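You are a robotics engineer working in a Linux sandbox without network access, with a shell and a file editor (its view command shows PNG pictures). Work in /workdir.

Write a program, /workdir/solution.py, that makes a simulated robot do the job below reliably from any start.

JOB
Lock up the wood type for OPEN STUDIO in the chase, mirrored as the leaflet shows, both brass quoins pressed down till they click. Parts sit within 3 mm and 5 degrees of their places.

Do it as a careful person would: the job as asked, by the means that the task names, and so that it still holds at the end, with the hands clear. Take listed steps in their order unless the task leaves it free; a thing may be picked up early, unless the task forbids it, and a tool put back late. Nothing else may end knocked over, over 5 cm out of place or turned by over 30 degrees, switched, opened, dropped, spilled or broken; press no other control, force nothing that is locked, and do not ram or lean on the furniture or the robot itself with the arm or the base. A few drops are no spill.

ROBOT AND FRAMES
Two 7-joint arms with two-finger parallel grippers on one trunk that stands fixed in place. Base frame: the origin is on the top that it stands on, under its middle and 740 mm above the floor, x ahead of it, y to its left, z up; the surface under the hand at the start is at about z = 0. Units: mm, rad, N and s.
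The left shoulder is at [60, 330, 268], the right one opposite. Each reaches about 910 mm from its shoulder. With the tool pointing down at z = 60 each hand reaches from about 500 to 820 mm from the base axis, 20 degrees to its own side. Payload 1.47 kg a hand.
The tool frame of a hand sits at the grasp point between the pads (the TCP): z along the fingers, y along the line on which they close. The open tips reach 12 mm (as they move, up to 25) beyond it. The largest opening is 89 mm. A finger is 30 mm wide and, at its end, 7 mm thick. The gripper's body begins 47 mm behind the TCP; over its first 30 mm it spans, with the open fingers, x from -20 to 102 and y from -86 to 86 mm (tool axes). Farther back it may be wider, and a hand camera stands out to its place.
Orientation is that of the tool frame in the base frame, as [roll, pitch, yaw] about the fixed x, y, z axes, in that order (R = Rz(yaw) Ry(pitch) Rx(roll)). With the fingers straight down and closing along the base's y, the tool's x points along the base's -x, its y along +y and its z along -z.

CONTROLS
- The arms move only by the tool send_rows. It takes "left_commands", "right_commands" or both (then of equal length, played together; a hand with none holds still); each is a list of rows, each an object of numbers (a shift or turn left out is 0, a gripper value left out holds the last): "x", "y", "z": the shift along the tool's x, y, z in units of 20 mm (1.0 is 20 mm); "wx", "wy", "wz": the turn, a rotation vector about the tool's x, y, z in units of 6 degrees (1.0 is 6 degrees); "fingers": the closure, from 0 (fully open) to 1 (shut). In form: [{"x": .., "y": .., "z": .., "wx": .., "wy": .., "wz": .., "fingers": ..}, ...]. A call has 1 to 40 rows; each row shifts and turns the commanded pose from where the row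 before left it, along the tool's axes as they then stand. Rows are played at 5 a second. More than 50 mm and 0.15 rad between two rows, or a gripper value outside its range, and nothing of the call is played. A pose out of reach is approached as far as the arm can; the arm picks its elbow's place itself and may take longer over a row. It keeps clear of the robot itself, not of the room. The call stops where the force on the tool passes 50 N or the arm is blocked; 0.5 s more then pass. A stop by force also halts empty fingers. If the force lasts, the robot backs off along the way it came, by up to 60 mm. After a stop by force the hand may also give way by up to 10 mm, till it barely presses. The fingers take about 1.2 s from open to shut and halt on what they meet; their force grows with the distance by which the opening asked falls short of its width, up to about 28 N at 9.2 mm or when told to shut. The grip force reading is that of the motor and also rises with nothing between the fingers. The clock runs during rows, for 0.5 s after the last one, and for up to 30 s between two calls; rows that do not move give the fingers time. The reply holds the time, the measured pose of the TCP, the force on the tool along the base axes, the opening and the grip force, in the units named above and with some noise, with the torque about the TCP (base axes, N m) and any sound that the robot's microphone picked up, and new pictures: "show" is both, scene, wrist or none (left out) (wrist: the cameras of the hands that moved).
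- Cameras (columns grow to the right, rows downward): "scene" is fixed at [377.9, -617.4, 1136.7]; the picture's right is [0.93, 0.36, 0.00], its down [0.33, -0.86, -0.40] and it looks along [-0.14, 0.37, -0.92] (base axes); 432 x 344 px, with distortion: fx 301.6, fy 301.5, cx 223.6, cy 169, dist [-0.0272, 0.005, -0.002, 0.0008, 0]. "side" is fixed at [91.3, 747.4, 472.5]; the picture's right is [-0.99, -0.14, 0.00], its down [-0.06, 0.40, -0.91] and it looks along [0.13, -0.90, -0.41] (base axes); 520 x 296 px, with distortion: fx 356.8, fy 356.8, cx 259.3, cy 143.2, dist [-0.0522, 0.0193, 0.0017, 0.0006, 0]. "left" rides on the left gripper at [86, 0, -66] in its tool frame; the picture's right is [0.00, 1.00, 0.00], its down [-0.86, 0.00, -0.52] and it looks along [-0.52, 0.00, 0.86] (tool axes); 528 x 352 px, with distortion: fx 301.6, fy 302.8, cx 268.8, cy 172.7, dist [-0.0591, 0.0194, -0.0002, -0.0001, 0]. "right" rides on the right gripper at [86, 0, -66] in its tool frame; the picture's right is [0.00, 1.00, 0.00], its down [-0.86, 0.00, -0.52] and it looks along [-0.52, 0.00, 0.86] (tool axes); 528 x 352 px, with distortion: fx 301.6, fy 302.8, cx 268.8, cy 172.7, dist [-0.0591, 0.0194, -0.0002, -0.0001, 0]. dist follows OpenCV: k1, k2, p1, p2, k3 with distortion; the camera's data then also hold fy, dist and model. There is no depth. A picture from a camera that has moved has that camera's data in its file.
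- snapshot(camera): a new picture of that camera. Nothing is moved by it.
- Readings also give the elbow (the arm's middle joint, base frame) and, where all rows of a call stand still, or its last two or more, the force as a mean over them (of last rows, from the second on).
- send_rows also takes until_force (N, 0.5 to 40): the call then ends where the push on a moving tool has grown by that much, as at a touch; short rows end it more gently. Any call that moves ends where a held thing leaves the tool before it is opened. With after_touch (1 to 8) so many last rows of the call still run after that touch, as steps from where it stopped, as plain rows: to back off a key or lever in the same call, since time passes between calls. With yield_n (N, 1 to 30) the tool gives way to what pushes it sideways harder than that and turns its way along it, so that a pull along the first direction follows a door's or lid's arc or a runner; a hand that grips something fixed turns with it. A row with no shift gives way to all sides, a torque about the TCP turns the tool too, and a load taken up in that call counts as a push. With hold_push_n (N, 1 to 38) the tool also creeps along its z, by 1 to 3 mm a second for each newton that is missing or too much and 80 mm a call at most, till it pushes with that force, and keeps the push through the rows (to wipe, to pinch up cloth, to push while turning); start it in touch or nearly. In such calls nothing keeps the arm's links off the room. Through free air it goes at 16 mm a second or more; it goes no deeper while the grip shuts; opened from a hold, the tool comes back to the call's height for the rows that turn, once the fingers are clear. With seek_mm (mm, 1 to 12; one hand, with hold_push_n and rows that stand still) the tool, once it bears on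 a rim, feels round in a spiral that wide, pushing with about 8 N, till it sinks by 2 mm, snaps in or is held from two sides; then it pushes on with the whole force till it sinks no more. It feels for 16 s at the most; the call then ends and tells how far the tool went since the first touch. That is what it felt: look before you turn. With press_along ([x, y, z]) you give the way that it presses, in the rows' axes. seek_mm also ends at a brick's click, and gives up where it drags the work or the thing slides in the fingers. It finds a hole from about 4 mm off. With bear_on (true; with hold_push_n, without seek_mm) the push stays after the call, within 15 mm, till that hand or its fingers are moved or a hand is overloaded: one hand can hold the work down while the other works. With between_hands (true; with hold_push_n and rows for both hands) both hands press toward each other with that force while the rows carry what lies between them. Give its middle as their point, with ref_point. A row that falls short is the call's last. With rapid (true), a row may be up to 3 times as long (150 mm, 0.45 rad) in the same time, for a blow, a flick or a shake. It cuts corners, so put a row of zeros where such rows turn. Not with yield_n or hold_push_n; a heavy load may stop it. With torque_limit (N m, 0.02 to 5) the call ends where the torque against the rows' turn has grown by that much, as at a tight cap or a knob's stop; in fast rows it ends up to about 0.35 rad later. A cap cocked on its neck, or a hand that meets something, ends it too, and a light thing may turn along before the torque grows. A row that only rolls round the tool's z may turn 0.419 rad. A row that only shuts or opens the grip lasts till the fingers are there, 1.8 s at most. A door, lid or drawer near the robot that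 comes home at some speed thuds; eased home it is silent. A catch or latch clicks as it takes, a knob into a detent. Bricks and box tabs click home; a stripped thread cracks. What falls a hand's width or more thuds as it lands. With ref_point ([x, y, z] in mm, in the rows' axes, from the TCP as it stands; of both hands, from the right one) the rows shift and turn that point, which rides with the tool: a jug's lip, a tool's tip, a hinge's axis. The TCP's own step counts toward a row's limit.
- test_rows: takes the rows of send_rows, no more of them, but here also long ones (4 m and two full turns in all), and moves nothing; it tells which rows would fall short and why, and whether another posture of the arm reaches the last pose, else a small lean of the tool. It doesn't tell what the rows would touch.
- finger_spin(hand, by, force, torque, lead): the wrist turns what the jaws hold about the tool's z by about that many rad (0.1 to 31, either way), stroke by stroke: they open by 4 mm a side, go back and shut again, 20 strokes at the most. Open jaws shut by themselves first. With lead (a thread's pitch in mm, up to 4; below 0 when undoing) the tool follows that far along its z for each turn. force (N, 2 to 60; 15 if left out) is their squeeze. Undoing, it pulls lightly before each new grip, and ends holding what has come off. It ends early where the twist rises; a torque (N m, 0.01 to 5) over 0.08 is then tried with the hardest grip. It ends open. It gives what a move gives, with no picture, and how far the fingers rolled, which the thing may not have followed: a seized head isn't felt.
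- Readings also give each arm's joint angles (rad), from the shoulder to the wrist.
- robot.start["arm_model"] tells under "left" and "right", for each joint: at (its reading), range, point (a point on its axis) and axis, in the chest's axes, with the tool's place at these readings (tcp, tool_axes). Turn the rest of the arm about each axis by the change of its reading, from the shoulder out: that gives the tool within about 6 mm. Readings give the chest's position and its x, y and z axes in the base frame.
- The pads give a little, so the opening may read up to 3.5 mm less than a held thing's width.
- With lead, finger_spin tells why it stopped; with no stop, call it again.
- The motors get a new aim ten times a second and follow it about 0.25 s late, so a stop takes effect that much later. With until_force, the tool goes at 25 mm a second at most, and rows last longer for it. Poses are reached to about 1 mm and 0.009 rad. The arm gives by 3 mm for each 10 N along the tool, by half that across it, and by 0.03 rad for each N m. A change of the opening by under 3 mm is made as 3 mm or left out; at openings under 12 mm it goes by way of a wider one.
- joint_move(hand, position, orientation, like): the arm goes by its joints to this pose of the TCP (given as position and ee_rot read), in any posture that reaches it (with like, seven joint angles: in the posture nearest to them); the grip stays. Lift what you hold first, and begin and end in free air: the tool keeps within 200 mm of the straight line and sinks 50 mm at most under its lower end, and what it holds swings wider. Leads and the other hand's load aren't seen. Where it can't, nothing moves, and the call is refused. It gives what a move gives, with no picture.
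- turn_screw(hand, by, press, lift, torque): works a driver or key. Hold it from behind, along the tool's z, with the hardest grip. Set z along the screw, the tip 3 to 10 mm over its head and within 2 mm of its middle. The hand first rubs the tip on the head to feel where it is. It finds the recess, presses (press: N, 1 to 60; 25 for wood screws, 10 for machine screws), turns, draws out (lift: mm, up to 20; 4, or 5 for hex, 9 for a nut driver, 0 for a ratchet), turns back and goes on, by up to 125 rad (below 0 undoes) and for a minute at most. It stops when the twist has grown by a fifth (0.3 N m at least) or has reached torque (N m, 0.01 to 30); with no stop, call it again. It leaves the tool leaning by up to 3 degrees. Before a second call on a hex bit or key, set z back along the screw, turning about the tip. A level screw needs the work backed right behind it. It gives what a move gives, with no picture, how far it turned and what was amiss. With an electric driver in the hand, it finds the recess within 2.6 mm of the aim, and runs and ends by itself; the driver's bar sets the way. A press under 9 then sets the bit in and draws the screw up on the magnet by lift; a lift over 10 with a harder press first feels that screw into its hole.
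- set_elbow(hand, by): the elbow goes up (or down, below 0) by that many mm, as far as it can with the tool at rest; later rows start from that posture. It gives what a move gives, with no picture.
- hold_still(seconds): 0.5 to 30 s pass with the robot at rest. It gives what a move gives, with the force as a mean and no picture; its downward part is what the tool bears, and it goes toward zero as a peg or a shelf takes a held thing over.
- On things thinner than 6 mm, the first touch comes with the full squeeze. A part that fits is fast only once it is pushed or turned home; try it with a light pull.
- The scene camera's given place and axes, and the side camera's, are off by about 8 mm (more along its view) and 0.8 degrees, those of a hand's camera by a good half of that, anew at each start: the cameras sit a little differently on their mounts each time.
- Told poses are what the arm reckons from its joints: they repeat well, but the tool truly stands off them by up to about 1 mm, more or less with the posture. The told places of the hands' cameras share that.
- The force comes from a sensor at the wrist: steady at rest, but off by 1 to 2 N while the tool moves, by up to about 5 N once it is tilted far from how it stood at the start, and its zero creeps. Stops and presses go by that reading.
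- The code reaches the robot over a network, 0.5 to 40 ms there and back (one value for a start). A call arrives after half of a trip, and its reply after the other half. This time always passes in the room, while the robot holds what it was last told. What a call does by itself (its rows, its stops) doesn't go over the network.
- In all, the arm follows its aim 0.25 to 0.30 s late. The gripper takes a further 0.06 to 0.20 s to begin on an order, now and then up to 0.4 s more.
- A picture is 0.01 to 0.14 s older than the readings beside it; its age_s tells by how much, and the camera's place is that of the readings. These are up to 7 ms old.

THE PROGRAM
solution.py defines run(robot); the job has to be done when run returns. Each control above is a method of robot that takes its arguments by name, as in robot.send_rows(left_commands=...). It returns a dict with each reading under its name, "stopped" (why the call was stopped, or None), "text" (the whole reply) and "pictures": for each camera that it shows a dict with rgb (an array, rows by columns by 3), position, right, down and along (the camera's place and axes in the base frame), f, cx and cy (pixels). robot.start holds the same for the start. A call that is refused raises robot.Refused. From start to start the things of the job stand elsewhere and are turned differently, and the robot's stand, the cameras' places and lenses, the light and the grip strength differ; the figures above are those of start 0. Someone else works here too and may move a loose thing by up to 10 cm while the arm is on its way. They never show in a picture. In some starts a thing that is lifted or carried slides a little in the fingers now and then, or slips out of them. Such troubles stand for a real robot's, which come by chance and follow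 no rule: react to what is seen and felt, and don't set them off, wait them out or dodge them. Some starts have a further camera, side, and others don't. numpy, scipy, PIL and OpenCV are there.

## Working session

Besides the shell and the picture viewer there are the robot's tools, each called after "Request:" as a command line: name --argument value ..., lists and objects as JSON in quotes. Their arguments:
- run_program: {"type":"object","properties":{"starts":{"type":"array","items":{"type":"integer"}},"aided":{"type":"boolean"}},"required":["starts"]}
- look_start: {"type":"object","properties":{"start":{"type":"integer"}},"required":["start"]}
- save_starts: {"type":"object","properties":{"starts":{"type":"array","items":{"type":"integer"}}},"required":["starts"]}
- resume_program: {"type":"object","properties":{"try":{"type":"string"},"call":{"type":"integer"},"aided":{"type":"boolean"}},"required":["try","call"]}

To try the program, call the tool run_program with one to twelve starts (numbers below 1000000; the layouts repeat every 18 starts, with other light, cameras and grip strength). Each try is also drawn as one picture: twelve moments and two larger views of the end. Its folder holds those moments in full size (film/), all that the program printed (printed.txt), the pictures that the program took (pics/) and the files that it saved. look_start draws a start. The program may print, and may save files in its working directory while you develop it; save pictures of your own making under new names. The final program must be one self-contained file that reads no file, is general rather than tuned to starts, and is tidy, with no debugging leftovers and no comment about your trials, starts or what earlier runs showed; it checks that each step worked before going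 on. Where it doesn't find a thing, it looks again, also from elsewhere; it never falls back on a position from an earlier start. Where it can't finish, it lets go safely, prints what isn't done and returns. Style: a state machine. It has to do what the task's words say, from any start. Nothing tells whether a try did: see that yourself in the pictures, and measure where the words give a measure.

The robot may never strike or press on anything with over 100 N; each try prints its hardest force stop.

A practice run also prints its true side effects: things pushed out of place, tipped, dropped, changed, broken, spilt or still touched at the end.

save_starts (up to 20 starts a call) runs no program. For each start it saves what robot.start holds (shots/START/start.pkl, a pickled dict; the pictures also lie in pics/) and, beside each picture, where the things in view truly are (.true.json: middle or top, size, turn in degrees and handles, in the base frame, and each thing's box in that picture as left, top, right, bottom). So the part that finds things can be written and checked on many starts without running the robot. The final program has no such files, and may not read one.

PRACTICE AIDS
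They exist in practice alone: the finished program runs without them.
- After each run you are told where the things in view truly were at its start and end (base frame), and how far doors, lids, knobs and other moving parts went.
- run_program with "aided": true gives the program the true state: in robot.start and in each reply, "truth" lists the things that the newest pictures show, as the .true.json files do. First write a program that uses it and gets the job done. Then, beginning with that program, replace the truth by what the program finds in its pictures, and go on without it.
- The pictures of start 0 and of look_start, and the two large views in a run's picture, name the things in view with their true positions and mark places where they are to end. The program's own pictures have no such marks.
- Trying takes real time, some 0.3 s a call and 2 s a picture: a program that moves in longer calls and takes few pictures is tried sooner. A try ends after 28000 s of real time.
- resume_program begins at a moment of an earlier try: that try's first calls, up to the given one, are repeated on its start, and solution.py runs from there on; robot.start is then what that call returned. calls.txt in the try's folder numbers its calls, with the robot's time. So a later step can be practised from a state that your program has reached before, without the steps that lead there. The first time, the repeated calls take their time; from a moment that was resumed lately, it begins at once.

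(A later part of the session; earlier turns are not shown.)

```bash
                self.leads.append(footprint[:3, 3] + 8 * Z)

    def lose(self, part):
        """Forgets where a part is and wants its surroundings looked at again."""
        self.loose = [other for other in self.loose if other is not part]
        for slot in self.slots:
            if slot.part is part:
                slot.part, slot.locked = None, False
        near = np.linalg.norm((self.cells - part.middle)[:, :2], axis=1) < 150
        self.seen &= ~near
        self.curiosity[near] = 8

    def check_forme(self, view, focus=None):
        """Brings the parts in the chase up to date from a picture."""
        for slot in self.slots:
            fit = slot.part and self.track(view, slot.part, True)
            if fit and fit.grain < 1.0:
                if fit.score > (UNLIKE if slot is focus else LIKELY):
                    vars(slot.part).update(vars(fit))
                elif slot is focus:
                    self.fallen.add(slot.kind)
                    self.lose(slot.part)

    def free_spots(self, kind, without=None):
        """Middles of the patches of table that were seen empty."""
        things = [thing for thing in self.obstacles(without)[1:]]
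        room = np.min([thing.gap(self.cells) for thing in things] +
                      [np.linalg.norm(self.cells - lead, axis=1) - 40 for lead in self.leads], 0)
        inland = -Box(TABLE.pose, TABLE.half + 500 * Z).gap(self.cells)
        return self.cells[self.seen & (np.minimum(room, inland - 60) > kind.size[1] / 2 + 30)] * (1, 1, 0)


def yaw_of(pose):
    """The heading of the first of a part's axes that lies level."""
    return heading(pose[:3, int(abs(pose[2, 0]) > 0.7)])


def levelled(pose):
    """The way a part lies, squared to the base axes."""
    rotation = (turn(Z, -yaw_of(pose)) @ pose)[:3, :3]
    options = Rotation.create_group('O').as_matrix()
    return frame(options[np.argmax((options * rotation).sum((1, 2)))])

E
cat > src/g_plans.py <<'E'
# ------------------------------------------------------------------------------------ planning

TRAVEL_FLOOR = 46.0     # nothing on the table or in the chase is higher
LOOK_HEIGHT = 100.0
RELEASE = 6.0           # the jaws let go by opening this much wider than the part
HANDOVER_OFFSET = 44.0


@dataclass
class Grasp:
    """The tool's pose in the frame of a part, and what the part is taken for."""
    hand: Hand
    pose: np.ndarray
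    width: float
    rest: np.ndarray = None     # the way it is to be set aside on the table
    to_hand_over: bool = False
    opening: float = OPEN


def cheapest(costs, options, judge, patience=60):
    """The option for which its cost plus what `judge` adds is least; `judge` gives None for one that won't do."""
    best, least = None, np.inf
    for index in np.argsort(costs)[:patience]:
        if costs[index] >= least:
            break
        extra = judge(options[index])
        if extra is not None and costs[index] + extra < least:
            best, least = options[index], costs[index] + extra
    return best


def strain(margin):
    """The cost of working near the limits of an arm."""
    return np.where(margin < 0, np.inf, 0.4 * np.maximum(14 - margin, 0))


def tool_at(tips, closing, along, width):
    """The tool's pose with its fingertips at a point, shut on something that wide."""
    return frame(np.array([np.cross(closing, along), closing, along]).T, tips - tip_reach(width - 2) * along)


def grasps_for_slot(slot):
    """Tool poses, in the part's frame, with which it can go into its slot."""
    kind, toward, along = slot.kind, slot.toward @ slot.pose[:3, :3], slot.along @ slot.pose[:3, :3]
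    width, height = abs(toward @ kind.size), kind.size[2]
    if kind.glyph:
        depth, offsets = height - 8, [min(0.0, kind.size[0] / 2 - FINGER_HALF_WIDTH - 2)]
    elif slot.is_quoin:
        depth, offsets = 8, [0]
    else:
        depth, offsets = (11 if kind is REGLET else 7), [12, -12, 0, 30, -30]
    return [(tool_at((height / 2 - depth) * Z + offset * along, side * toward, -Z, width), width, abs(offset) / 30)
            for offset in offsets for side in (1, -1)]


def grasps_for_table(kind, lie, rest):
    """Tool poses, in the part's frame, that take it from one way of lying and can leave it in another."""
    up, new_up, found = lie[2, :3], rest[2, :3], []
    for axis, width in zip(np.eye(3), kind.size):
        if width > 70 or abs(axis @ up) + abs(axis @ new_up) > 0.5 or (kind.glyph and axis[2]):
            continue
        for closing in axis, -axis:
            aside = np.cross(closing, -up)
            height, span = abs(up @ kind.size), abs(aside @ kind.size)
            if up @ new_up > 0.5:
                offsets = (0, 25, -25, 50, -50) if span > 70 else (0, 10, -10)
                for lean, offset, depth in itertools.product(np.radians((0, 12, -12, 24, -22)), offsets, (15, 7)):
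                    tips = max(height - depth, 3 + FINGER_HALF_WIDTH * abs(np.sin(lean))) - height / 2
                    pose = tool_at(tips * up + offset * aside, closing, np.sin(lean) * aside - np.cos(lean) * up, width)
                    found.append((pose, width, 8 * abs(lean) + abs(offset) / span * 10 + (depth < 10) * 4))
            elif aside @ new_up > 0.5:
                for lean in np.radians((30, 25, 20)):
                    tips = (2 + FINGER_HALF_WIDTH * np.sin(lean) - height / 2) * up
                    tips = tips + (2 + FINGER_HALF_WIDTH * np.cos(lean) - span / 2) * new_up
                    pose = tool_at(tips, closing, -np.cos(lean) * up - np.sin(lean) * new_up, width)
                    found.append((pose, width, 3 - 4 * lean))
    return found


def handover_grasp(up, end):
    """The tool's pose in the reglet's frame, coming down on one of its ends with the camera outward."""
    closing = np.cross(-up, end * Y)
    width, height = abs(closing @ REGLET.size), abs(up @ REGLET.size)
    return tool_at(HANDOVER_OFFSET * end * Y + max(3 - height / 2, -2) * up, closing, -up, width), width


def over(point, height, yaw, lean=0.0):
    """The tool's pose from which its camera has the point in the clear part of its picture."""
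    return shift(*point) @ pointing(yaw, lean) @ shift(0.4 * (height + 66) - 86, 0, -height)


class Planner:
    """Chooses poses and ways that the arms can take without touching anything."""

    def __init__(self, bench, hands):
        self.bench, self.hands = bench, hands
        self.barred = []    # (hand, pose) that turned out not to work

    def other(self, hand):
        return self.hands[hand is self.hands[0]]

    def body_of(self, hand, pose, opening):
        arm = solve_arm(hand.shoulder, pose)[1][0]
        return [box.placed(pose) for box in finger_boxes(opening) + palm_boxes(opening)] + \
               [Box(shift(*point), np.full(3, 0.8 * ARM_RADIUS)) for point in arm]

    def room(self, hand, poses, opening, without=None, fine=True, extra=()):
        """The least gap between the hand or its arm and anything else, over the poses."""
        poses = np.reshape(poses, (-1, 4, 4))
        things = self.bench.obstacles(without) + list(extra)
        gap = clearance(apply(poses, hand_points(round(opening), fine)), things)
        foreign = [thing for thing in things if np.linalg.norm((thing.pose[:3, 3] - hand.shoulder)[:2]) > 1]
        return min(gap, clearance(solve_arm(hand.shoulder, poses)[1], foreign, 25 + ARM_RADIUS) - ARM_RADIUS)

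    def allowed(self, hand, pose):
        return not any(hand is who and distance(pose, there) < 12 and angle_between(pose, there) < 8
                       for who, there in self.barred)

    def effort(self, hand, poses):
        """About the seconds that it takes the hand to get to each pose, and the strain of standing there."""
        poses = np.reshape(poses, (-1, 4, 4))
        joints, _, margin = solve_arm(hand.shoulder, poses)
        way = np.linalg.norm(poses[:, :3, 3] - hand.pose[:3, 3], axis=1)
        winding = np.abs(joints[:, 6] - hand.joints[6])
        return np.maximum(way / 200, winding / 45) + strain(margin) + 2 * (not self.other(hand).parked)

    def route(self, hand, goal):
        """A path through free air to the goal, or None."""
        start, other = hand.target, self.other(hand)
        extra = self.body_of(other, other.pose, other.width) + [Box.between((-900, -1500, 0), (1500, 1500, TRAVEL_FLOOR))]
        cargo = np.zeros((1, 3)) if hand.load is None else hand.load.box.surface(15)

        def room(poses):
            poses = np.array(poses)
            return min(self.room(hand, poses, OPEN if hand.load is None else hand.width, None, False, extra),
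                       clearance(apply(poses, cargo), self.bench.obstacles() + extra))

        least_room = min(14, room([start]), room([goal])) - 3
        least_margin = min(4, *hand.margin([start, goal])) - 4
        a, b = start[:3, 3] - hand.shoulder, goal[:3, 3] - hand.shoulder
        share = np.array([0.12, 0.3, 0.5, 0.7, 0.88])
        bulge, straight = np.sin(np.pi * share) ** 0.5, a + share[:, None] * (b - a)
        bearings = heading(a) + share * (heading(b) - heading(a))
        radii = np.interp(share, (0, 1), (np.hypot(*a[:2]), np.hypot(*b[:2])))
        ways = [straight] + [np.array([direction(angle) for angle in bearings]) * (radii + wider * bulge)[:, None] +
                             straight * Z for wider in (0, 60, -80, 140, -170, -260)]
        ways = [way + higher * bulge[:, None] * Z for way in ways for higher in (0, 30, 80, 160, 270)]
        ways.sort(key=lambda way: np.linalg.norm(np.diff([a, *way, b], axis=0), axis=1).sum() + way[:, 2].max())
        for way in ways:
            path = hand.sweep(start, way + hand.shoulder, goal, hand.joints[6])
            if hand.margin(path).min() >= least_margin and room(path) >= least_room:
                return path
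        return None

    def viewpoint(self, point, heights, hands=None, unlike=()):
        """A hand and a pose from which to look at a point, in another direction than the poses given."""
        options = [(hand, over(point, height, yaw, lean), rank + abs(lean) / 8) for hand in hands or self.hands
                   for rank, height in enumerate(heights) for yaw in range(0, 360, 20) for lean in (0, 18, -15)]
        costs = np.concatenate([self.effort(hand, [pose for who, pose, _ in options if who is hand])
                                for hand in hands or self.hands]) + [cost for _, _, cost in options]
        costs += [sum(max(0, 100 - angle_between(pose, known)) / 3 for known in unlike) for _, pose, _ in options]
        best = cheapest(costs, options, lambda option: self.free_air(*option[:2]))
        return best and best[:2]

    def free_air(self, hand, pose):
        return 0 if self.allowed(hand, pose) and self.room(hand, pose, OPEN, fine=False) > 15 else None

    def survey_view(self):
        """The hand and the pose that show the most of the table not yet seen, and the cells that it should show."""
        bench = self.bench
        off = np.linalg.norm(bench.cells - apply(bench.chase, CHASE_MIDDLE), axis=1)
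        free = np.min([thing.gap(bench.cells) for thing in bench.tall_things() + bench.ironwork()], 0) > 15
        worth = bench.curiosity * ~bench.seen * free * (1.1 - ramp(off, 400, 650))
        poses = np.array([over(cell, 250, yaw) for cell in bench.cells[::7] for yaw in range(0, 360, 45)])
        local = apply(np.array([inverse(pose @ CAMERA) for pose in poses]), bench.cells)
        across, down = local[..., 0] / np.maximum(local[..., 2], 1), local[..., 1] / np.maximum(local[..., 2], 1)
        shown = (np.abs(across) < 0.68) & (down > -0.44) & (down < 0.14) & (np.linalg.norm(local, axis=2) < 470)
        gain = shown @ worth
        options = [(hand, pose, cells) for hand in self.hands for pose, cells in zip(poses, shown)]
        costs = np.concatenate([(self.effort(hand, poses) + 10) / np.maximum(gain, 1e-9) for hand in self.hands])
        return cheapest(np.where(costs < 60, costs, np.inf), options, lambda option: self.free_air(*option[:2]), 200)

    def judge_grasp(self, grasp, part):
        """Sets how wide the jaws open, and gives the cost of the little room that there is, or None."""
        tool = part.pose @ grasp.pose
        hover = moved(tool, LOOK_HEIGHT * Z)
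        if not self.allowed(grasp.hand, tool) or grasp.hand.margin(hover)[0] < -2 \
                or self.room(grasp.hand, hover, OPEN, part, False) < 5:
            return None
        above, best = [moved(tool, height * Z) for height in (8, 25, 55)], None
        if min(self.room(grasp.hand, tool, grasp.width + extra, part) for extra in (-2, 4)) < 1.0:
            return None
        for extra in (16, 11, 7):
            room = self.room(grasp.hand, above + [moved(tool, 3 * Z)], grasp.width + extra, part)
            cost = (16 - extra) / 4 + 2 * max(0, 4 - room)
            if room > 1.5 and (best is None or cost < best):
                best, grasp.opening = cost, grasp.width + extra
        return best

    def grasp(self, slot, part):
        """How to take a part on its way to the slot: straight in, by way of the other hand, or by way of the table."""
        kind, lie = part.kind, levelled(part.pose)
        stages = []
        if kind.upright(part.pose):
            place = self.bench.place_of(slot)
            stages.append([(Grasp(hand, same @ pose, width), cost + float(strain(hand.margin(place @ pose))[0]) +
                            abs(np.diff(hand.wind([part.pose @ same @ pose, place @ pose]))[0]) / 45)
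                           for same in kind.alike if (part.pose @ same)[2, 2] > 0.8
                           for pose, width, cost in grasps_for_slot(slot) for hand in self.hands])
        elif kind is REGLET:
            stages.append([(Grasp(hand, *handover_grasp(lie[2, :3], end), to_hand_over=True), 0)
                           for end in (1, -1) for hand in self.hands])
        else:
            rests = [lie @ turn(axis, angle) for axis in (Y, X) for angle in (90, -90)]
            rests = [rest for rest in rests if kind.upright(rest)] or rests[:2]
            stages.append([(Grasp(hand, pose, width, rest), cost) for rest in rests
                           for pose, width, cost in grasps_for_table(kind, lie, rest) for hand in self.hands])
        stages.append([(Grasp(hand, pose, width, lie), cost)
                       for pose, width, cost in grasps_for_table(kind, lie, lie) for hand in self.hands])

        def judge(grasp):
            cost = self.judge_grasp(grasp, part)
            if cost is None or grasp.rest is None:
                return cost
            held = Part(kind, inverse(grasp.pose))
            return None if self.spot(grasp.hand, held, [grasp.rest], part.pose @ grasp.pose, part) is None else cost

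        for stage in filter(None, stages):
            options = [grasp for grasp, _ in stage]
            costs = np.array([cost + self.effort(grasp.hand, part.pose @ grasp.pose)[0] +
                              np.linalg.norm(part.middle - grasp.hand.shoulder) / 100 for grasp, cost in stage])
            best = cheapest(costs, options, judge, 120)
            if best:
                return best
        return None

    def spot(self, hand, load, rests, start, without=None):
        """The pose on a free patch of table at which to leave a held part."""
        spots = self.bench.free_spots(load.kind, without)
        radius = np.linalg.norm((spots - hand.shoulder)[:, :2], axis=1)
        way = np.linalg.norm(spots - start[:3, 3], axis=1) / 100 + \
            np.linalg.norm(spots - apply(self.bench.chase, CHASE_MIDDLE), axis=1) / 200
        way[(radius < 250) | (radius > 620)] = np.inf
        nearest = [index for index in np.argsort(way)[:80] if np.isfinite(way[index])]
        if not nearest:
            return None
        lies = [shift(z=load.kind.extent(rest)[2] / 2) @ turn(Z, yaw) @ rest for rest in rests for yaw in range(0, 360, 20)]
        options = np.array([moved(lie, spots[index]) for index in nearest for lie in lies])
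        tools = options @ inverse(load.pose)
        joints, _, margin = solve_arm(hand.shoulder, tools)
        margin = np.minimum(margin, hand.margin(shift(z=70) @ tools))
        costs = np.repeat(way[nearest], len(lies)) + 1.5 * strain(margin) + \
            np.abs(joints[:, 6] - hand.wind(start)[0]) / 60 + np.abs(joints[:, 4]) / 30
        width = load.kind.extent(load.pose)[1]

        def judge(pose):
            tool = pose @ inverse(load.pose)
            if not self.allowed(hand, tool) or self.room(hand, tool, width + 14, without) < 0.3:
                return None
            ground, *things = self.bench.obstacles(without)
            room = clearance(apply(tool, hand_points(round(width + 14), True)), things)
            return None if room < 8 else (25 - room) / 10

        return cheapest(costs, options, judge, 150)

    def set_down(self, hand, slot):
        """The pose at which to let the held part go: as near its slot as the fingers allow."""
        load, bench = hand.load, self.bench
        opening, shape = load.kind.extent(load.pose)[1] + RELEASE, load.box.surface(4)
        if slot.kind.stuff == 'dark':
            gaps, lifts, asides = (2.5, 3.5), np.arange(9, 20), (2, 3.5)
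        else:
            gaps, lifts, asides = np.arange(12, 24), (0.8, 2.5, 4.5), (2, 3.5, 5.5, 8)
        options = [(same, gap, lift, aside) for same in load.kind.alike
                   for gap, lift, aside in itertools.product(gaps, lifts, asides)
                   if (same @ inverse(load.pose))[2, 2] < -0.9]

        def pose_of(option, slid=0.0):
            same, gap, lift, aside = option
            return moved(bench.place_of(slot) @ same, bench.outward(lift * Z - gap * slot.toward - (aside - slid) * slot.along))

        def judge(option):
            tool = pose_of(option) @ inverse(load.pose)
            beside = clearance(apply(moved(tool, 3 * Z), shape), bench.obstacles())
            if beside < 1.2 or not self.allowed(hand, tool):
                return None
            room = self.room(hand, [tool, moved(tool, 5 * Z), moved(tool, 10 * Z)], opening)
            return None if room < 0.3 else 3 * max(0, 1.8 - room) + 3 * max(0, 1.8 - beside)

        tools = [pose_of(option) @ inverse(load.pose) for option in options]
        if not tools:
            return None
        costs = self.effort(hand, tools) + [0.1 * gap + 0.5 * lift + 0.3 * aside for _, gap, lift, aside in options]
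        best = cheapest(costs, options, judge, 200)
        return best and pose_of(best)

    def rake(self, hands, part, way, travel):
        """The hand and its pose behind a part from which one finger pushes it that way, the other raised clear."""
        corners, across = part.box.corners() - part.middle, np.cross(way, Z)
        half, back = (corners @ across).max(), (corners @ way).min()
        bottom, top = part.body.bounds()[0][2], part.body.bounds()[1][2]
        limit = half + FINGER_HALF_WIDTH - min(2 * half - 2, 22) if half < 30 else 0
        options, costs = [], []
        for hand, side, roll, offset, height in itertools.product(
                hands, (1, -1), (19, 12), {0, limit, -limit}, np.arange(bottom + 4.5, top - 2.5, 1.5)):
            ahead = turn(across, roll)[:3, :3] @ way
            down = turn(across, roll)[:3, :3] @ -Z
            tip = part.middle * (1, 1, 0) + (back - 2.5) * way + offset * across + height * Z
            options.append((hand, tool_at(tip + OPEN / 2 * ahead, side * ahead, down, OPEN + 2)))
            costs.append((height - bottom) / 6 + abs(offset) / 10)
        costs = np.array(costs) + np.concatenate([self.effort(hand, [pose for who, pose in options if who is hand])
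                                                  for hand in hands])

        def judge(option):
            hand, tool = option
            poses = [moved(tool, step) for step in (10 * Z, 4 * Z, 0 * Z, travel / 2 * way, travel * way)]
            room = self.room(hand, poses, OPEN, part)
            if room < 0.3 or not self.allowed(hand, tool) or self.room(hand, tool, OPEN) < 0.3:
                return None
            return 4 * max(0, 2 - room)

        return cheapest(costs, options, judge, 200)

    def meeting(self, giver, slot):
        """The reglet's pose in the air at which the other hand can take it by its narrow way, and that hand's grasp."""
        taker, load = self.other(giver), giver.load
        tool_in_part = inverse(load.pose)
        end, up = np.sign(tool_in_part[1, 3]), -np.sign(tool_in_part[0, 2]) * X
        poses, grasps = [], []
        for new_up in Z, -Z:
            grasp = Grasp(taker, *handover_grasp(new_up, -end))
            high = unit(up + new_up)
            lie = frame(np.array([np.cross(Y, high), Y, high]))
            for x, y, z, yaw in itertools.product(range(230, 520, 45), range(-270, 271, 45), (85, 110), range(0, 360, 20)):
                poses.append(shift(x, y, z) @ turn(Z, yaw) @ lie)
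                grasps.append(grasp)
        poses = np.array(poses)
        gives, takes = poses @ tool_in_part, poses @ np.array([grasp.pose for grasp in grasps])
        middles = poses[:, :3, 3] * (1, 1, 0)
        beneath = np.min([thing.gap(middles + 10 * Z) for thing in self.bench.obstacles()[1:]], 0)
        costs = self.effort(giver, gives) + strain(giver.margin(gives)) + 2 * strain(taker.margin(takes)) + \
            poses[:, 2, 3] / 40 + 4 * (1 - ramp(beneath, 0, 80)) + \
            5 * (1 - ramp(STONE.placed(self.bench.chase).gap(middles + 10 * Z), -40, 70))
        costs[giver.side * gives[:, 1, 2] > -0.4] = np.inf

        def judge(index):
            give, take, width = gives[index], takes[index], grasps[index].width
            ready = take @ shift(z=-60)
            if not self.allowed(giver, give) or taker.margin(ready)[0] < 0:
                return None
            room = min(self.room(giver, give, 50, fine=False),
                       self.room(taker, [take, ready], width + 30, None, False, self.body_of(giver, give, 50)))
            return None if room < 8 else (25 - room) / 5

        index = cheapest(costs, range(len(costs)), judge, 300)
        return None if index is None else (poses[index], grasps[index])

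E
cat > src/h_job.py <<'E'
# ------------------------------------------------------------------------------------ the job

class State(Enum):
    LOCATE, CALIBRATE, CHOOSE, SEARCH, APPROACH, PICK, SET_ASIDE, HAND_OVER, SET_IN, PUSH_HOME, \
        INSERT, PRESS, INSPECT, RECOVER, GIVE_UP, FINISH, DONE = range(17)


SNUG, TOLERANCE, TURN_TOLERANCE = 1.3, 3.0, 5.0
TRIES_PER_PART, PUSHES_PER_PART, SEARCH_LOOKS = 14, 5, 45


class Job:
    """The state machine: each state is the method of its name and returns the next state."""

    def __init__(self, robot):
        self.robot = robot
        self.hands = [Hand(robot, 'left'), Hand(robot, 'right')]
        self.bench = Bench(self.hands)
        self.planner = Planner(self.bench, self.hands)
        self.hand = self.hands[0]       # the one at work
        self.slot = self.part = self.grasp = None
        self.calibrated = False
        self.looks = self.troubles = 0
        self.visited = []

    def run(self):
        state = State.LOCATE
        while state is not State.DONE:
            try:
                state = getattr(self, state.name.lower())()
            except (Trouble, self.robot.Refused) as trouble:
                print(f'{state.name}: {trouble}')
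                self.troubles += 1
                if state in (State.GIVE_UP, State.FINISH):
                    state = State(state.value + 1)
                else:
                    state = State.RECOVER if self.troubles < 60 else State.GIVE_UP

    # -------------------------------------------------------------------------------- moving about

    def rise(self, hand):
        """Lifts the hand and its load straight up out of whatever it is among."""
        points = hand_points(round(hand.width), False)
        if hand.load:
            points = np.r_[points, hand.load.box.corners()]
        lack = TRAVEL_FLOOR + 12 - apply(hand.target, points)[:, 2].min()
        if lack > 3:
            first = moved(hand.target, min(lack, 8) * Z)
            if not hand.follow(line(hand.target, first, 4) + line(first, moved(hand.target, lack * Z), 15)):
                raise Trouble(f'the {hand.name} hand could not rise: {hand.reply["stopped"]}')

    def travel(self, hand, goal, then=None, **options):
        """Takes the hand through free air to the goal, if it can go on from there to the pose `then`."""
        self.rise(hand)
        path = self.planner.route(hand, goal)
        if path is None or not hand.would_reach(path + ([] if then is None else line(goal, then, ROW_SHIFT))):
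            self.planner.barred.append((hand, goal if then is None else then))
            raise Trouble(f'the {hand.name} hand finds no way to {np.round(goal[:3, 3])}')
        if not hand.follow(path + [goal] * ('show' in options), None if hand.load else OPEN, **options):
            raise Trouble(f'the {hand.name} hand stopped on its way: {hand.reply["stopped"] or "out of reach"}')

    def park(self, hand):
        if not hand.parked:
            bearing = 65 * hand.side
            spot = hand.shoulder * (1, 1, 0) + 330 * direction(bearing) + 230 * Z
            wind = np.clip(hand.joints[6], -120, 120)
            self.travel(hand, shift(*spot) @ pointing(bearing + 180 - wind))
            hand.straighten()
            hand.parked = True

    def use(self, hand):
        """Makes this hand the one at work, with the other out of its way."""
        self.park(self.planner.other(hand))
        self.hand = hand
        return hand

    def look(self, hand, pose):
        self.travel(self.use(hand), pose, show='wrist')
        return self.see(hand)

    def see(self, hand, focus=None):
        """Takes a picture and learns from it what it can."""
        view = hand.picture()
        if self.calibrated:
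            if hand.load:
                self.measure_load(hand, view)
                view.screens.append(Box(hand.pose @ hand.load.pose, hand.load.box.half + 1))
            self.bench.align(hand, view)
            self.bench.observe(view, focus)
        return view

    def measure_load(self, hand, view):
        """Finds how the held part sits between the fingers."""
        load, tool = hand.load, hand.pose
        spread = np.array([10, 0.7, 10, 0.01, 0.3, 0.01])
        changes = [np.eye(4)] + [shift(x, 0, z) @ turn(Y, angle) for z, x, angle in
                                 itertools.product((0, 4, 8), (0, 5, -5), (0, 12, -12, 28, -28))]
        best = Part(load.kind, load.pose)
        for change in changes:
            fit = match([view], load.kind, tool @ change @ load.pose, spread, (7, 5, 3, 2, 1.5, 1), axes=tool)
            best = max(best, fit, key=lambda option: option.score)
            if best.score > SURE:
                break
        if best.score < UNLIKE:
            raise Trouble(f'the {load.kind.name} cannot be made out in the {hand.name} hand')
        hand.load = Part(load.kind, inverse(tool) @ best.pose, best.score, best.grain)

    def holds(self, hand):
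        return hand.load is not None and abs(hand.width + 1.5 - hand.load.kind.extent(hand.load.pose)[1]) < 5

    def let_go(self, hand, wider):
        """Opens the jaws and returns the part where it was left."""
        load, hand.load = hand.load, None
        hand.grip(min(OPEN, load.kind.extent(load.pose)[1] + wider))
        return Part(load.kind, hand.pose @ load.pose, SURE, 1.0)

    # -------------------------------------------------------------------------------- states

    def locate(self):
        """Finds the chase and the leaflet, from other places if the first pictures don't show them."""
        bench, pictures = self.bench, self.robot.start['pictures']
        views = [hand.view_of(pictures[hand.name]) for hand in self.hands]
        fixed = [View(picture) for name, picture in pictures.items() if name in ('scene', 'side')]
        elsewhere = [(hand, shift(x, hand.side * y, 340) @ pointing(-hand.side * yaw))
                     for x, y, yaw in ((360, 150, -15), (380, 420, 45), (300, 0, 0)) for hand in self.hands]
        while True:
            bench.chase = find_chase(views + fixed)
            bench.leaflet = None if bench.chase is None else find_leaflet(views, bench.chase)
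            if bench.leaflet is not None:
                return State.CALIBRATE
            if not elsewhere:
                return State.GIVE_UP
            for hand in self.hands:
                hand.move(moved(hand.target, max(0, 340 - hand.target[2, 3]) * Z))
            views.append(self.look(*elsewhere.pop(0)))
            fixed = [View(self.robot.snapshot(camera='scene')['pictures']['scene'])]

    def calibrate(self):
        """Learns where each hand's camera truly sits by looking at the chase from several sides."""
        bench, views = self.bench, []
        middle = apply(bench.chase, CHASE_MIDDLE)
        far, near = sorted(self.hands, key=lambda hand: -np.linalg.norm(hand.shoulder - middle))
        self.park(near)
        for hand in far, near:
            self.use(hand).straighten()
            shots, result = [], None
            while result is None:
                plan = self.planner.viewpoint(middle, (170, 140), [hand], [tool for _, tool in shots])
                if plan is None or len(shots) > 7:
                    raise Trouble(f'the {hand.name} camera does not make out the chase')
                shots.append((self.look(*plan), hand.told))
                result = calibrate(shots, bench.chase) if len(shots) > 3 else None
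            hand.mount, chase = result
            if hand is far:
                bench.chase = chase
            hand.offset = apply(bench.chase, CHASE_MIDDLE) - apply(chase, CHASE_MIDDLE)
            for view, tool in shots:
                view.pose = moved(tool, hand.offset) @ hand.mount
                views.append(view)
        views_at_start = [Hand(self.robot, hand.name).view_of(self.robot.start['pictures'][hand.name]) for hand in self.hands]
        for hand, view in zip(self.hands, views_at_start):
            view.pose = view.pose @ inverse(CAMERA) @ hand.mount
        bench.leaflet = fit_pose(views + views_at_start, SHEET_EDGES, bench.leaflet, FLAT, (8, 5, 3, 2))[0]
        for view in views_at_start + views:
            bench.observe(view)
        self.calibrated = True
        return State.CHOOSE

    def choose(self):
        """Takes up the first step of the leaflet that is not yet done."""
        for slot in self.bench.slots:
            self.slot = slot
            if slot.part is None:
                found = [part for part in self.bench.loose if part.kind is slot.kind]
                if not found:
                    return State.SEARCH
                self.part = min(found, key=lambda part: distance(part.pose, self.hand.pose))
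                slot.tries, self.looks = slot.tries + 1, 0
                return State.APPROACH if slot.tries <= TRIES_PER_PART else State.GIVE_UP
            if slot.is_quoin and not slot.locked:
                slot.tries += 1
                return State.PRESS if slot.tries <= TRIES_PER_PART else State.GIVE_UP
            if not slot.is_quoin and self.way_home(slot) is not None:
                return State.PUSH_HOME
        return State.INSPECT

    def search(self):
        """Takes one more look for a part: at what was not made out, at table not yet seen, at doubtful parts."""
        bench = self.bench
        self.looks += 1
        if self.looks > SEARCH_LOOKS:
            return State.GIVE_UP
        survey = self.planner.survey_view()
        leads = [lead for lead in bench.leads if all(np.linalg.norm(lead - old) > 30 for old in self.visited)]
        doubtful = [part for part in bench.loose if part.grain > 0.9]
        if survey and self.looks % 3 or survey and not leads:
            hand, pose, cells = survey
            bench.curiosity[cells] *= 0.2
            self.look(hand, pose)
        elif leads or doubtful:
            if leads:
                point = min(leads, key=lambda lead: np.linalg.norm(lead - self.hand.pose[:3, 3]))
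                self.visited.append(point)
            else:
                part = min(doubtful, key=lambda part: part.score)
                point, part.grain = part.middle, 0.9
            plan = self.planner.viewpoint(point, (140, 200))
            if plan:
                self.look(*plan)
        else:
            bench.seen[:], bench.curiosity[:], self.visited = False, 1, []
            bench.fallen.add(self.slot.kind)
        return State.CHOOSE

    def approach(self):
        """Hovers over the part and looks whether it still lies as it was last seen."""
        part = self.part
        grasp = self.grasp = self.planner.grasp(self.slot, part)
        if grasp is None:
            plan = self.planner.viewpoint(part.middle, (140, 200))
            if plan:
                self.look(*plan)
            raise Trouble(f'no way to take the {part.kind.name}')
        before, tool = part.pose, part.pose @ grasp.pose
        hand = self.use(grasp.hand)
        self.travel(hand, moved(tool, LOOK_HEIGHT * Z), tool, show='wrist')
        self.see(hand, focus=part)
        if part not in self.bench.loose or part.kind is not self.slot.kind:
            return State.CHOOSE
        part.pose = part.kind.nearest_alike(part.pose, before)
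        if distance(part.pose, before) > 10 or angle_between(part.pose, before) > 10 \
                or self.planner.judge_grasp(grasp, part) is None:
            return State.CHOOSE
        return State.PICK

    def pick(self):
        hand, part, grasp = self.hand, self.part, self.grasp
        tool = part.pose @ grasp.pose
        above = moved(tool, max(25.0, part.box.bounds()[1][2] - part.box.bounds()[0][2]) * Z)
        if not hand.follow(line(hand.target, above, 20) + [above] * 2, grasp.opening) or hand.feel(tool, 6, slow=0):
            part.grain = 2.0
            raise Trouble(f'the fingers met something above the {part.kind.name}')
        hand.grip(0)
        hand.load = Part(part.kind, inverse(grasp.pose))
        if not self.holds(hand):
            hand.load, part.grain = None, 2.0
            hand.grip(grasp.opening)
            raise Trouble(f'the jaws did not close on the {part.kind.name}')
        self.bench.loose.remove(part)
        self.rise(hand)
        if grasp.to_hand_over:
            return State.HAND_OVER
        if grasp.rest is not None:
            return State.SET_ASIDE
        return State.INSERT if self.slot.is_quoin else State.SET_IN

    def set_aside(self):
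        """Leaves the held part on a free patch of table, turned over if the grasp was chosen for that."""
        hand, planner = self.hand, self.planner
        kind, present = hand.load.kind, levelled(hand.pose @ hand.load.pose)
        wanted = [] if self.grasp.rest is None else [[self.grasp.rest]]
        for rests in wanted + [[present], kind.rests]:
            goal = planner.spot(hand, hand.load, rests, hand.pose)
            if goal is not None:
                break
        else:
            raise Trouble(f'no room to put the {kind.name} down')
        tool = goal @ inverse(hand.load.pose)
        self.travel(hand, moved(tool, (TRAVEL_FLOOR + 14) * Z), tool, show='wrist')
        self.see(hand)
        tool = goal @ inverse(hand.load.pose)
        if planner.room(hand, tool, hand.width) < -1.5 or \
                clearance(kind.box.placed(goal).surface(6), self.bench.obstacles()[1:]) < 8:
            raise Trouble(f'the {kind.name} cannot go down there')
        hand.move(moved(tool, 26 * Z), 15)
        if hand.feel(moved(tool, -1.5 * Z), 3.5) and hand.pose[2, 3] > tool[2, 3] + 4:
            self.planner.barred.append((hand, tool))
            raise Trouble(f'the {kind.name} met something on its way down')
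        part = self.let_go(hand, 14)
        part.pose = shift(*part.middle[:2], goal[2, 3]) @ frame(goal[:3, :3])
        self.bench.loose.append(part)
        self.bench.fallen.add(kind)
        self.rise(hand)
        return State.CHOOSE

    def hand_over(self):
        """Stands the reglet on edge by passing it to the other hand, each hand leaning half of the way."""
        giver, planner = self.hand, self.planner
        taker = planner.other(giver)
        plan = planner.meeting(giver, self.slot)
        if plan is None:
            raise Trouble('the hands find no place to meet')
        pose, grasp = plan
        give = pose @ inverse(giver.load.pose)
        self.travel(giver, give, show='wrist')
        self.see(giver)
        pose = giver.pose @ giver.load.pose
        try:
            self.travel(taker, pose @ grasp.pose @ shift(z=-60), pose @ grasp.pose, show='wrist')
        except Trouble:
            planner.barred.append((giver, give))
            raise
        fit = match([taker.picture()], REGLET, pose, np.array([3, 3, 3, 0.02, 0.02, 0.02]), (6, 4, 3, 2, 1.5, 1),
                    planner.body_of(giver, giver.pose, giver.width + 2))
        giver.read(taker.reply)
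        if fit.score < UNLIKE or not self.holds(giver):
            raise Trouble('the reglet is not where the other hand should hold it')
        tool = fit.pose @ grasp.pose
        taker.move(tool @ shift(z=-25), 8, opening=grasp.width + 24)
        if taker.feel(tool, 6, slow=0):
            raise Trouble('the hands touched as they met')
        taker.grip(0)
        taker.load = Part(REGLET, inverse(grasp.pose))
        if not self.holds(taker):
            taker.load = None
            taker.grip(grasp.width + 24)
            raise Trouble('the reglet was not taken over')
        self.let_go(giver, 24)
        self.hand, self.grasp = taker, grasp
        giver.move(giver.target @ shift(z=-70), 20)
        self.use(taker)
        return State.SET_IN

    def set_in(self):
        """Lets the held part go near its slot, slid up against its neighbour."""
        hand, slot, bench = self.hand, self.slot, self.bench
        goal = self.planner.set_down(hand, slot)
        if goal is not None:
            tool = goal @ inverse(hand.load.pose)
            self.travel(hand, moved(tool, (bench.place_of(slot)[2, 3] + 38 - goal[2, 3]) * Z), tool, show='wrist')
            bench.check_forme(self.see(hand))
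            goal = self.planner.set_down(hand, slot)
        if goal is None:
            print(f'the {slot.kind.name} cannot go in as it is held')
            return State.SET_ASIDE
        tool = goal @ inverse(hand.load.pose)
        if distance(tool * (1, 1, 1, 1), hand.pose) > 55:
            return State.SET_IN
        hand.move(moved(tool, (bench.place_of(slot)[2, 3] + 27 - goal[2, 3]) * Z), 10)
        if hand.feel(tool, 5, slow=3, step=1) and (hand.pose[2, 3] > tool[2, 3] + 2.5 or not self.holds(hand)):
            raise Trouble(f'the {slot.kind.name} met something on its way down')
        along = bench.outward(slot.along)
        if slot.kind.stuff == 'wood':
            way = (bench.place_of(slot) - goal)[:3, 3] @ along + 1.0
            hand.feel(moved(hand.target, way * along), 3, slow=way, step=0.4)
        slot.part, slot.pushes = self.let_go(hand, RELEASE), 0
        height = bench.place_of(slot)[2, 3]
        slot.part.pose = shift(*slot.part.middle[:2], height) @ frame(goal[:3, :3])
        return State.PUSH_HOME

    def way_home(self, slot):
        """The direction in which the slot's part has yet to be pushed and how far, or None."""
        offset, angle = self.bench.error(slot)
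        if slot.pushes >= PUSHES_PER_PART:
            return None
        for way in (slot.along, slot.toward) if slot.kind.stuff == 'dark' else (slot.toward, slot.along):
            if -offset @ way > SNUG + 0.3 * slot.pushes:
                return self.bench.outward(way), -offset @ way
        if angle > 2.5:
            return self.bench.outward(slot.toward), max(0.0, -offset @ slot.toward)
        return None

    def push_home(self):
        """Pushes the part with one fingertip till it bears on its neighbour, and looks how it stands."""
        slot, bench = self.slot, self.bench
        plan = self.way_home(slot)
        if plan is None:
            return State.CHOOSE
        way, travel = plan
        slot.pushes += 1
        pushed = slot.part
        for later in bench.slots[bench.slots.index(slot) + 1:]:
            if later.part and later.part.box.gap(pushed.middle - way * (abs(way @ pushed.kind.extent(pushed.pose)) / 2 + 6)) < 1:
                pushed = later.part
        plan = self.planner.rake([self.hand], pushed, way, travel) or self.planner.rake(self.hands, pushed, way, travel)
        if plan is None:
            raise Trouble(f'no room to push the {slot.kind.name} home')
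        hand, tool = self.use(plan[0]), plan[1]
        top = TRAVEL_FLOOR + 12 - apply(tool, hand_points(round(OPEN), False))[:, 2].min()
        self.travel(hand, moved(tool, top * Z), tool)
        hand.move(moved(tool, (top - 11) * Z), 6)
        if hand.feel(tool, 5, slow=0):
            raise Trouble(f'the finger met something behind the {slot.kind.name}')
        begin = hand.pose[:3, 3]
        hand.feel(moved(tool, (travel + 4.5) * way), 4, slow=4.5, step=0.5)
        pushed.pose = moved(pushed.pose, np.clip((hand.pose[:3, 3] - begin) @ way - 2.5, 0, travel) * way)
        clear = moved(hand.target, -1.5 * way)
        lifted = moved(clear, 25 * Z)
        end = moved(lifted, 75 * Z + (slot.part.middle - lifted[:3, 3]) * (1, 1, 0))
        hand.follow([clear, clear] + line(clear, lifted, 13) + line(lifted, end, 40) + [end], show='wrist')
        bench.check_forme(self.see(hand), slot)
        return State.CHOOSE

    def insert(self):
        """Lowers the quoin between its lugs, trying a little to either side where it catches."""
        hand, slot, bench = self.hand, self.slot, self.bench
        place = slot.kind.nearest_alike(bench.place_of(slot), self.grasp_goal())
        tool = place @ inverse(hand.load.pose)
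        self.travel(hand, moved(tool, 38 * Z), moved(tool, 5 * Z), show='wrist')
        bench.check_forme(self.see(hand))
        tool = place @ inverse(hand.load.pose)
        tips = apply(tool, hand_points(round(hand.width), True))[:, 2].min() - STONE_HEIGHT
        lift = max(1.0, LONG_BAR.size[2] + 1.5 - tips)
        if lift > 10 or tool[2, 2] > -0.97:
            print(f'the {slot.kind.name} cannot go in as it is held')
            return State.SET_ASIDE
        for along, toward in (0, 0), (0.7, 0), (-0.7, 0), (1.4, 0), (-1.4, 0), (0, -1.2), (0, 1.2), (2.1, 0), (-2.1, 0):
            there = moved(tool, bench.outward(along * slot.along + toward * slot.toward))
            hand.move(moved(there, 21 * Z), 8)
            hand.feel(moved(there, lift * Z), 4, slow=21, step=0.8)
            if not self.holds(hand):
                raise Trouble(f'the {slot.kind.name} left the fingers')
            depth = hand.pose[2, 3] - tool[2, 3]
            print('quoin', along, toward, depth, lift, hand.reply['text'])
            if depth < WALL_HEIGHT - 3:
                slot.part = self.let_go(hand, RELEASE)
                self.rise(hand)
                return State.PRESS
            hand.move(moved(hand.target, (21 - depth) * Z), 5)
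        raise Trouble(f'the {slot.kind.name} does not go between its lugs')

    def grasp_goal(self):
        """Of the two ways round that the held part fits its slot, the easier one for the arm."""
        hand, place = self.hand, self.bench.place_of(self.slot)
        options = [place @ same for same in self.slot.kind.alike]
        return options[int(np.argmin(self.planner.effort(hand, [pose @ inverse(hand.load.pose) for pose in options])))]

    def press(self):
        """Presses the quoin down with the shut fingertips till it clicks."""
        hand, slot, bench = self.hand, self.slot, self.bench
        place, toward = bench.place_of(slot), bench.outward(slot.toward)
        tools = [tool_at(place[:3, 3] + slot.kind.size[2] / 2 * Z, side * toward, -Z, 2) for side in (1, -1)]
        tool = tools[int(np.argmin(self.planner.effort(hand, tools)))]
        if distance(hand.target, tool) > 45:
            self.travel(hand, moved(tool, 25 * Z), tool)
        hand.grip(0)
        hand.move(moved(tool, 16 * Z), 6)
        hand.feel(moved(tool, -14 * Z), 36, slow=30, step=0.8)
        print('press', hand.pose[2, 3] - tool[2, 3], {k: v for k, v in hand.reply.items() if k not in ('truth', 'pictures')})
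        slot.locked = 'click' in hand.reply['text']
        slot.part.pose = slot.kind.nearest_alike(place, slot.part.pose)
        hand.move(moved(tool, 30 * Z), 10)
        self.travel(hand, moved(tool, LOOK_HEIGHT * Z), show='wrist')
        bench.check_forme(self.see(hand), slot)
        return State.CHOOSE

    def inspect(self):
        plan = self.planner.viewpoint(apply(self.bench.chase, CHASE_MIDDLE), (150, 190))
        self.bench.check_forme(self.look(*plan))
        return State.FINISH

    def recover(self):
        """Gets the hands clear after a mishap and takes note of a part that has left them."""
        for hand in self.hands:
            hand.follow([hand.target])
            if hand.load and not self.holds(hand):
                part = Part(hand.load.kind, hand.pose @ hand.load.pose)
                hand.load = None
                self.bench.fallen.add(part.kind)
                self.bench.lose(part)
        holder = next((hand for hand in self.hands if hand.load), None)
        for hand in self.hands:
            if holder and hand is not holder and not hand.parked:
                hand.move(hand.target @ shift(z=-50), 20)
            self.rise(hand)
        if not self.calibrated:
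            return State.LOCATE if self.bench.leaflet is None else State.CALIBRATE
        if holder:
            self.use(holder)
            self.slot.tries += 1
            self.grasp.rest = None
            return State.SET_ASIDE
        return State.CHOOSE

    def give_up(self):
        for hand in self.hands:
            if hand.load:
                self.use(hand)
                self.set_aside()
        return State.FINISH

    def finish(self):
        for slot in self.bench.slots:
            if slot.part is None:
                print(f'not done: the {slot.kind.name} is not in the chase')
                continue
            offset, angle = self.bench.error(slot)
            if np.linalg.norm(offset) > TOLERANCE or angle > TURN_TOLERANCE:
                print(f'not done: the {slot.kind.name} is {np.linalg.norm(offset):.1f} mm and {angle:.0f} degrees off')
            if slot.is_quoin and not slot.locked:
                print(f'not done: the {slot.kind.name} has not clicked')
        self.park(self.hand)
        return State.DONE


def run(robot):
    Job(robot).run()
E
sed -i 's/^from functools import lru_cache/from enum import Enum\nfrom functools import lru_cache/' src/a_geometry.py
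cat > dev.py <<'E'


# ================================================================== development hooks
import pickle, time, traceback, copy
np.set_printoptions(precision=1, suppress=True, linewidth=200)
STOP_AFTER = __STOP__
def true_kind(name):
    if name.startswith('letter'): return BLOCKS[name.split()[1].upper()]
    return {'star block':BLOCKS['star'],'thin reglet':REGLET,'long spacing bar':LONG_BAR,'short spacing bar':SHORT_BAR,'short quoin':SHORT_QUOIN,'long quoin':LONG_QUOIN}.get(name)
class Spy:
    def __init__(s, robot):
        s.r, s.start, s.Refused, s.n, s.clock, s.pics = robot, robot.start, robot.Refused, 0, 0, 0
    def __getattr__(s, name):
        def call(**kw):
            s.n += 1
            out = getattr(s.r, name)(**kw)
            s.clock = out.get('clock', s.clock); s.pics += len(out.get('pictures') or {})
            if name == 'test_rows':
                if 'fall short' in out['text']: print(f'    #{s.n} test:', out['text'][:260])
                return out
            odd = {k: v for k, v in out.items() if k not in s.start and k not in ('truth', 'taken') and 'mean force' not in k}
            h = next((k[:-9] for k in kw if k.endswith('_commands')), kw.get('hand'))
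            if out.get('stopped') or odd or name == 'joint_move':
                print(f'    #{s.n} {name} {h} t={s.clock:.1f} at {out.get(f"{h}_position")} F {out.get(f"{h}_contact_force")} w {out.get(f"{h}_width")}', (out.get('stopped') or '').replace('the force on the tool changed by as much as was asked','TOUCH').split('; the commanded')[0][:200], odd or '')
            return out
        return call
def _wrap_state(name):
    f = getattr(Job, name)
    def g(self):
        t = time.process_time()
        print(f'#{self.robot.n} t={self.robot.clock:.0f} {name.upper()} {self.slot.kind.name if self.slot else ""} [{self.hand.name}]') if name != 'choose' else None
        if name == 'choose' and STOP_AFTER and self.bench.slots[STOP_AFTER - 1].part and self.way_home(self.bench.slots[STOP_AFTER - 1]) is None: return State.DONE
        out = f(self)
        if name == 'calibrate':
            print('  chase', apply(self.bench.chase, CHASE_MIDDLE), round(heading(self.bench.chase[:2, 1]), 2), 'leaflet', self.bench.leaflet[:2, 3], round(heading(self.bench.leaflet[:2, 0]), 1))
            for h in self.hands: print('  mount', (inverse(CAMERA) @ h.mount)[:3, 3], np.degrees(rotation_between(CAMERA, h.mount)), 'offset', h.offset)
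        if name in ('calibrate', 'search'):
            print('  loose', ' '.join(f'{p.kind.name}({p.middle[0]:.0f},{p.middle[1]:.0f}):{p.score:.2f}' for p in self.bench.loose), 'leads', [np.int32(l[:2]).tolist() for l in self.bench.leads])
        if name == 'approach' and self.grasp:
            p, g_ = self.part, self.grasp
            print(f'  {p.kind.name} at {p.middle} up {p.pose[2,:3]} score {p.score:.2f} {g_.hand.name} w{g_.width} o{g_.opening} lean {np.degrees(np.arccos(-(p.pose@g_.pose)[2,2])):.0f} rest {g_.rest is not None} q {g_.hand.joints.round()} -> {out.name}')
        if name in ('push_home', 'press', 'inspect'):
            print('  forme', ' '.join(f'{s.kind.name}({e[0]:.1f},{e[1]:.1f},{a:.1f}|{s.part.score:.2f})' for s in self.bench.slots[:None] if s.part and (name == 'inspect' or s in self.bench.slots[max(0, self.bench.slots.index(self.slot) - 2):]) for e, a in [self.bench.error(s)]), 'off', self.hand.offset)
        if time.process_time() - t > 6: print(f'  cpu {time.process_time() - t:.1f}')
        return out
    setattr(Job, name, g)
for _s in State:
    if _s is not State.DONE: _wrap_state(_s.name.lower())
_measure = Job.measure_load
def _m(self, hand, view):
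    before = hand.load.pose
    _measure(self, hand, view)
    print(f'  in hand {hand.load.kind.name} moved {(hand.load.pose - before)[:3, 3]} turned {np.degrees(Rotation.from_matrix(hand.load.pose[:3,:3] @ before[:3,:3].T).as_rotvec())} score {hand.load.score:.2f} w {hand.width}')
Job.measure_load = _m
LOG = []
_picture = Hand.picture
def _p(self):
    view = _picture(self)
    b = JOB.bench
    LOG.append(dict(n=self.robot.n, hand=self.name, pose=view.pose, tool=self.pose, width=self.width, load=self.load and (self.load.kind.name, self.load.pose), chase=b.chase, leaflet=b.leaflet,
                    loose=[(p.kind.name, p.pose, p.score, p.grain) for p in b.loose], slots=[s.part and (s.part.pose, s.part.score, s.part.grain) for s in b.slots], fallen=[k.name for k in b.fallen], truth=self.reply.get('truth')))
    return view
Hand.picture = _p
def run(robot):
    global JOB
    t = time.time(); spy = Spy(robot); JOB = Job(spy)
    try: JOB.run()
    except Exception: print(traceback.format_exc())
    pickle.dump(LOG, open('log.pkl', 'wb'))
    print(f'END calls {spy.n} pics {spy.pics} clock {spy.clock:.0f} wall {time.time() - t:.0f} cpu {time.process_time():.0f} troubles {JOB.troubles}')
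E
cat > build.sh <<'E'
#!/bin/bash
# build.sh [dev [stop]]
cd /workdir
python3 - "$@" <<'P'
import sys,glob
text='\n\n\n'.join(open(f).read().strip('\n') for f in sorted(glob.glob('src/*.py')))+'\n'
open('lib.py','w').write(text)
if len(sys.argv)>1: text+=open('dev.py').read().replace('__STOP__',sys.argv[2] if len(sys.argv)>2 else '0')
open('solution.py','w').write(text)
compile(text,'solution.py','exec')
P
E
chmod +x build.sh; ./build.sh dev 2; wc -l lib.py
```

```text
1999 lib.py
```

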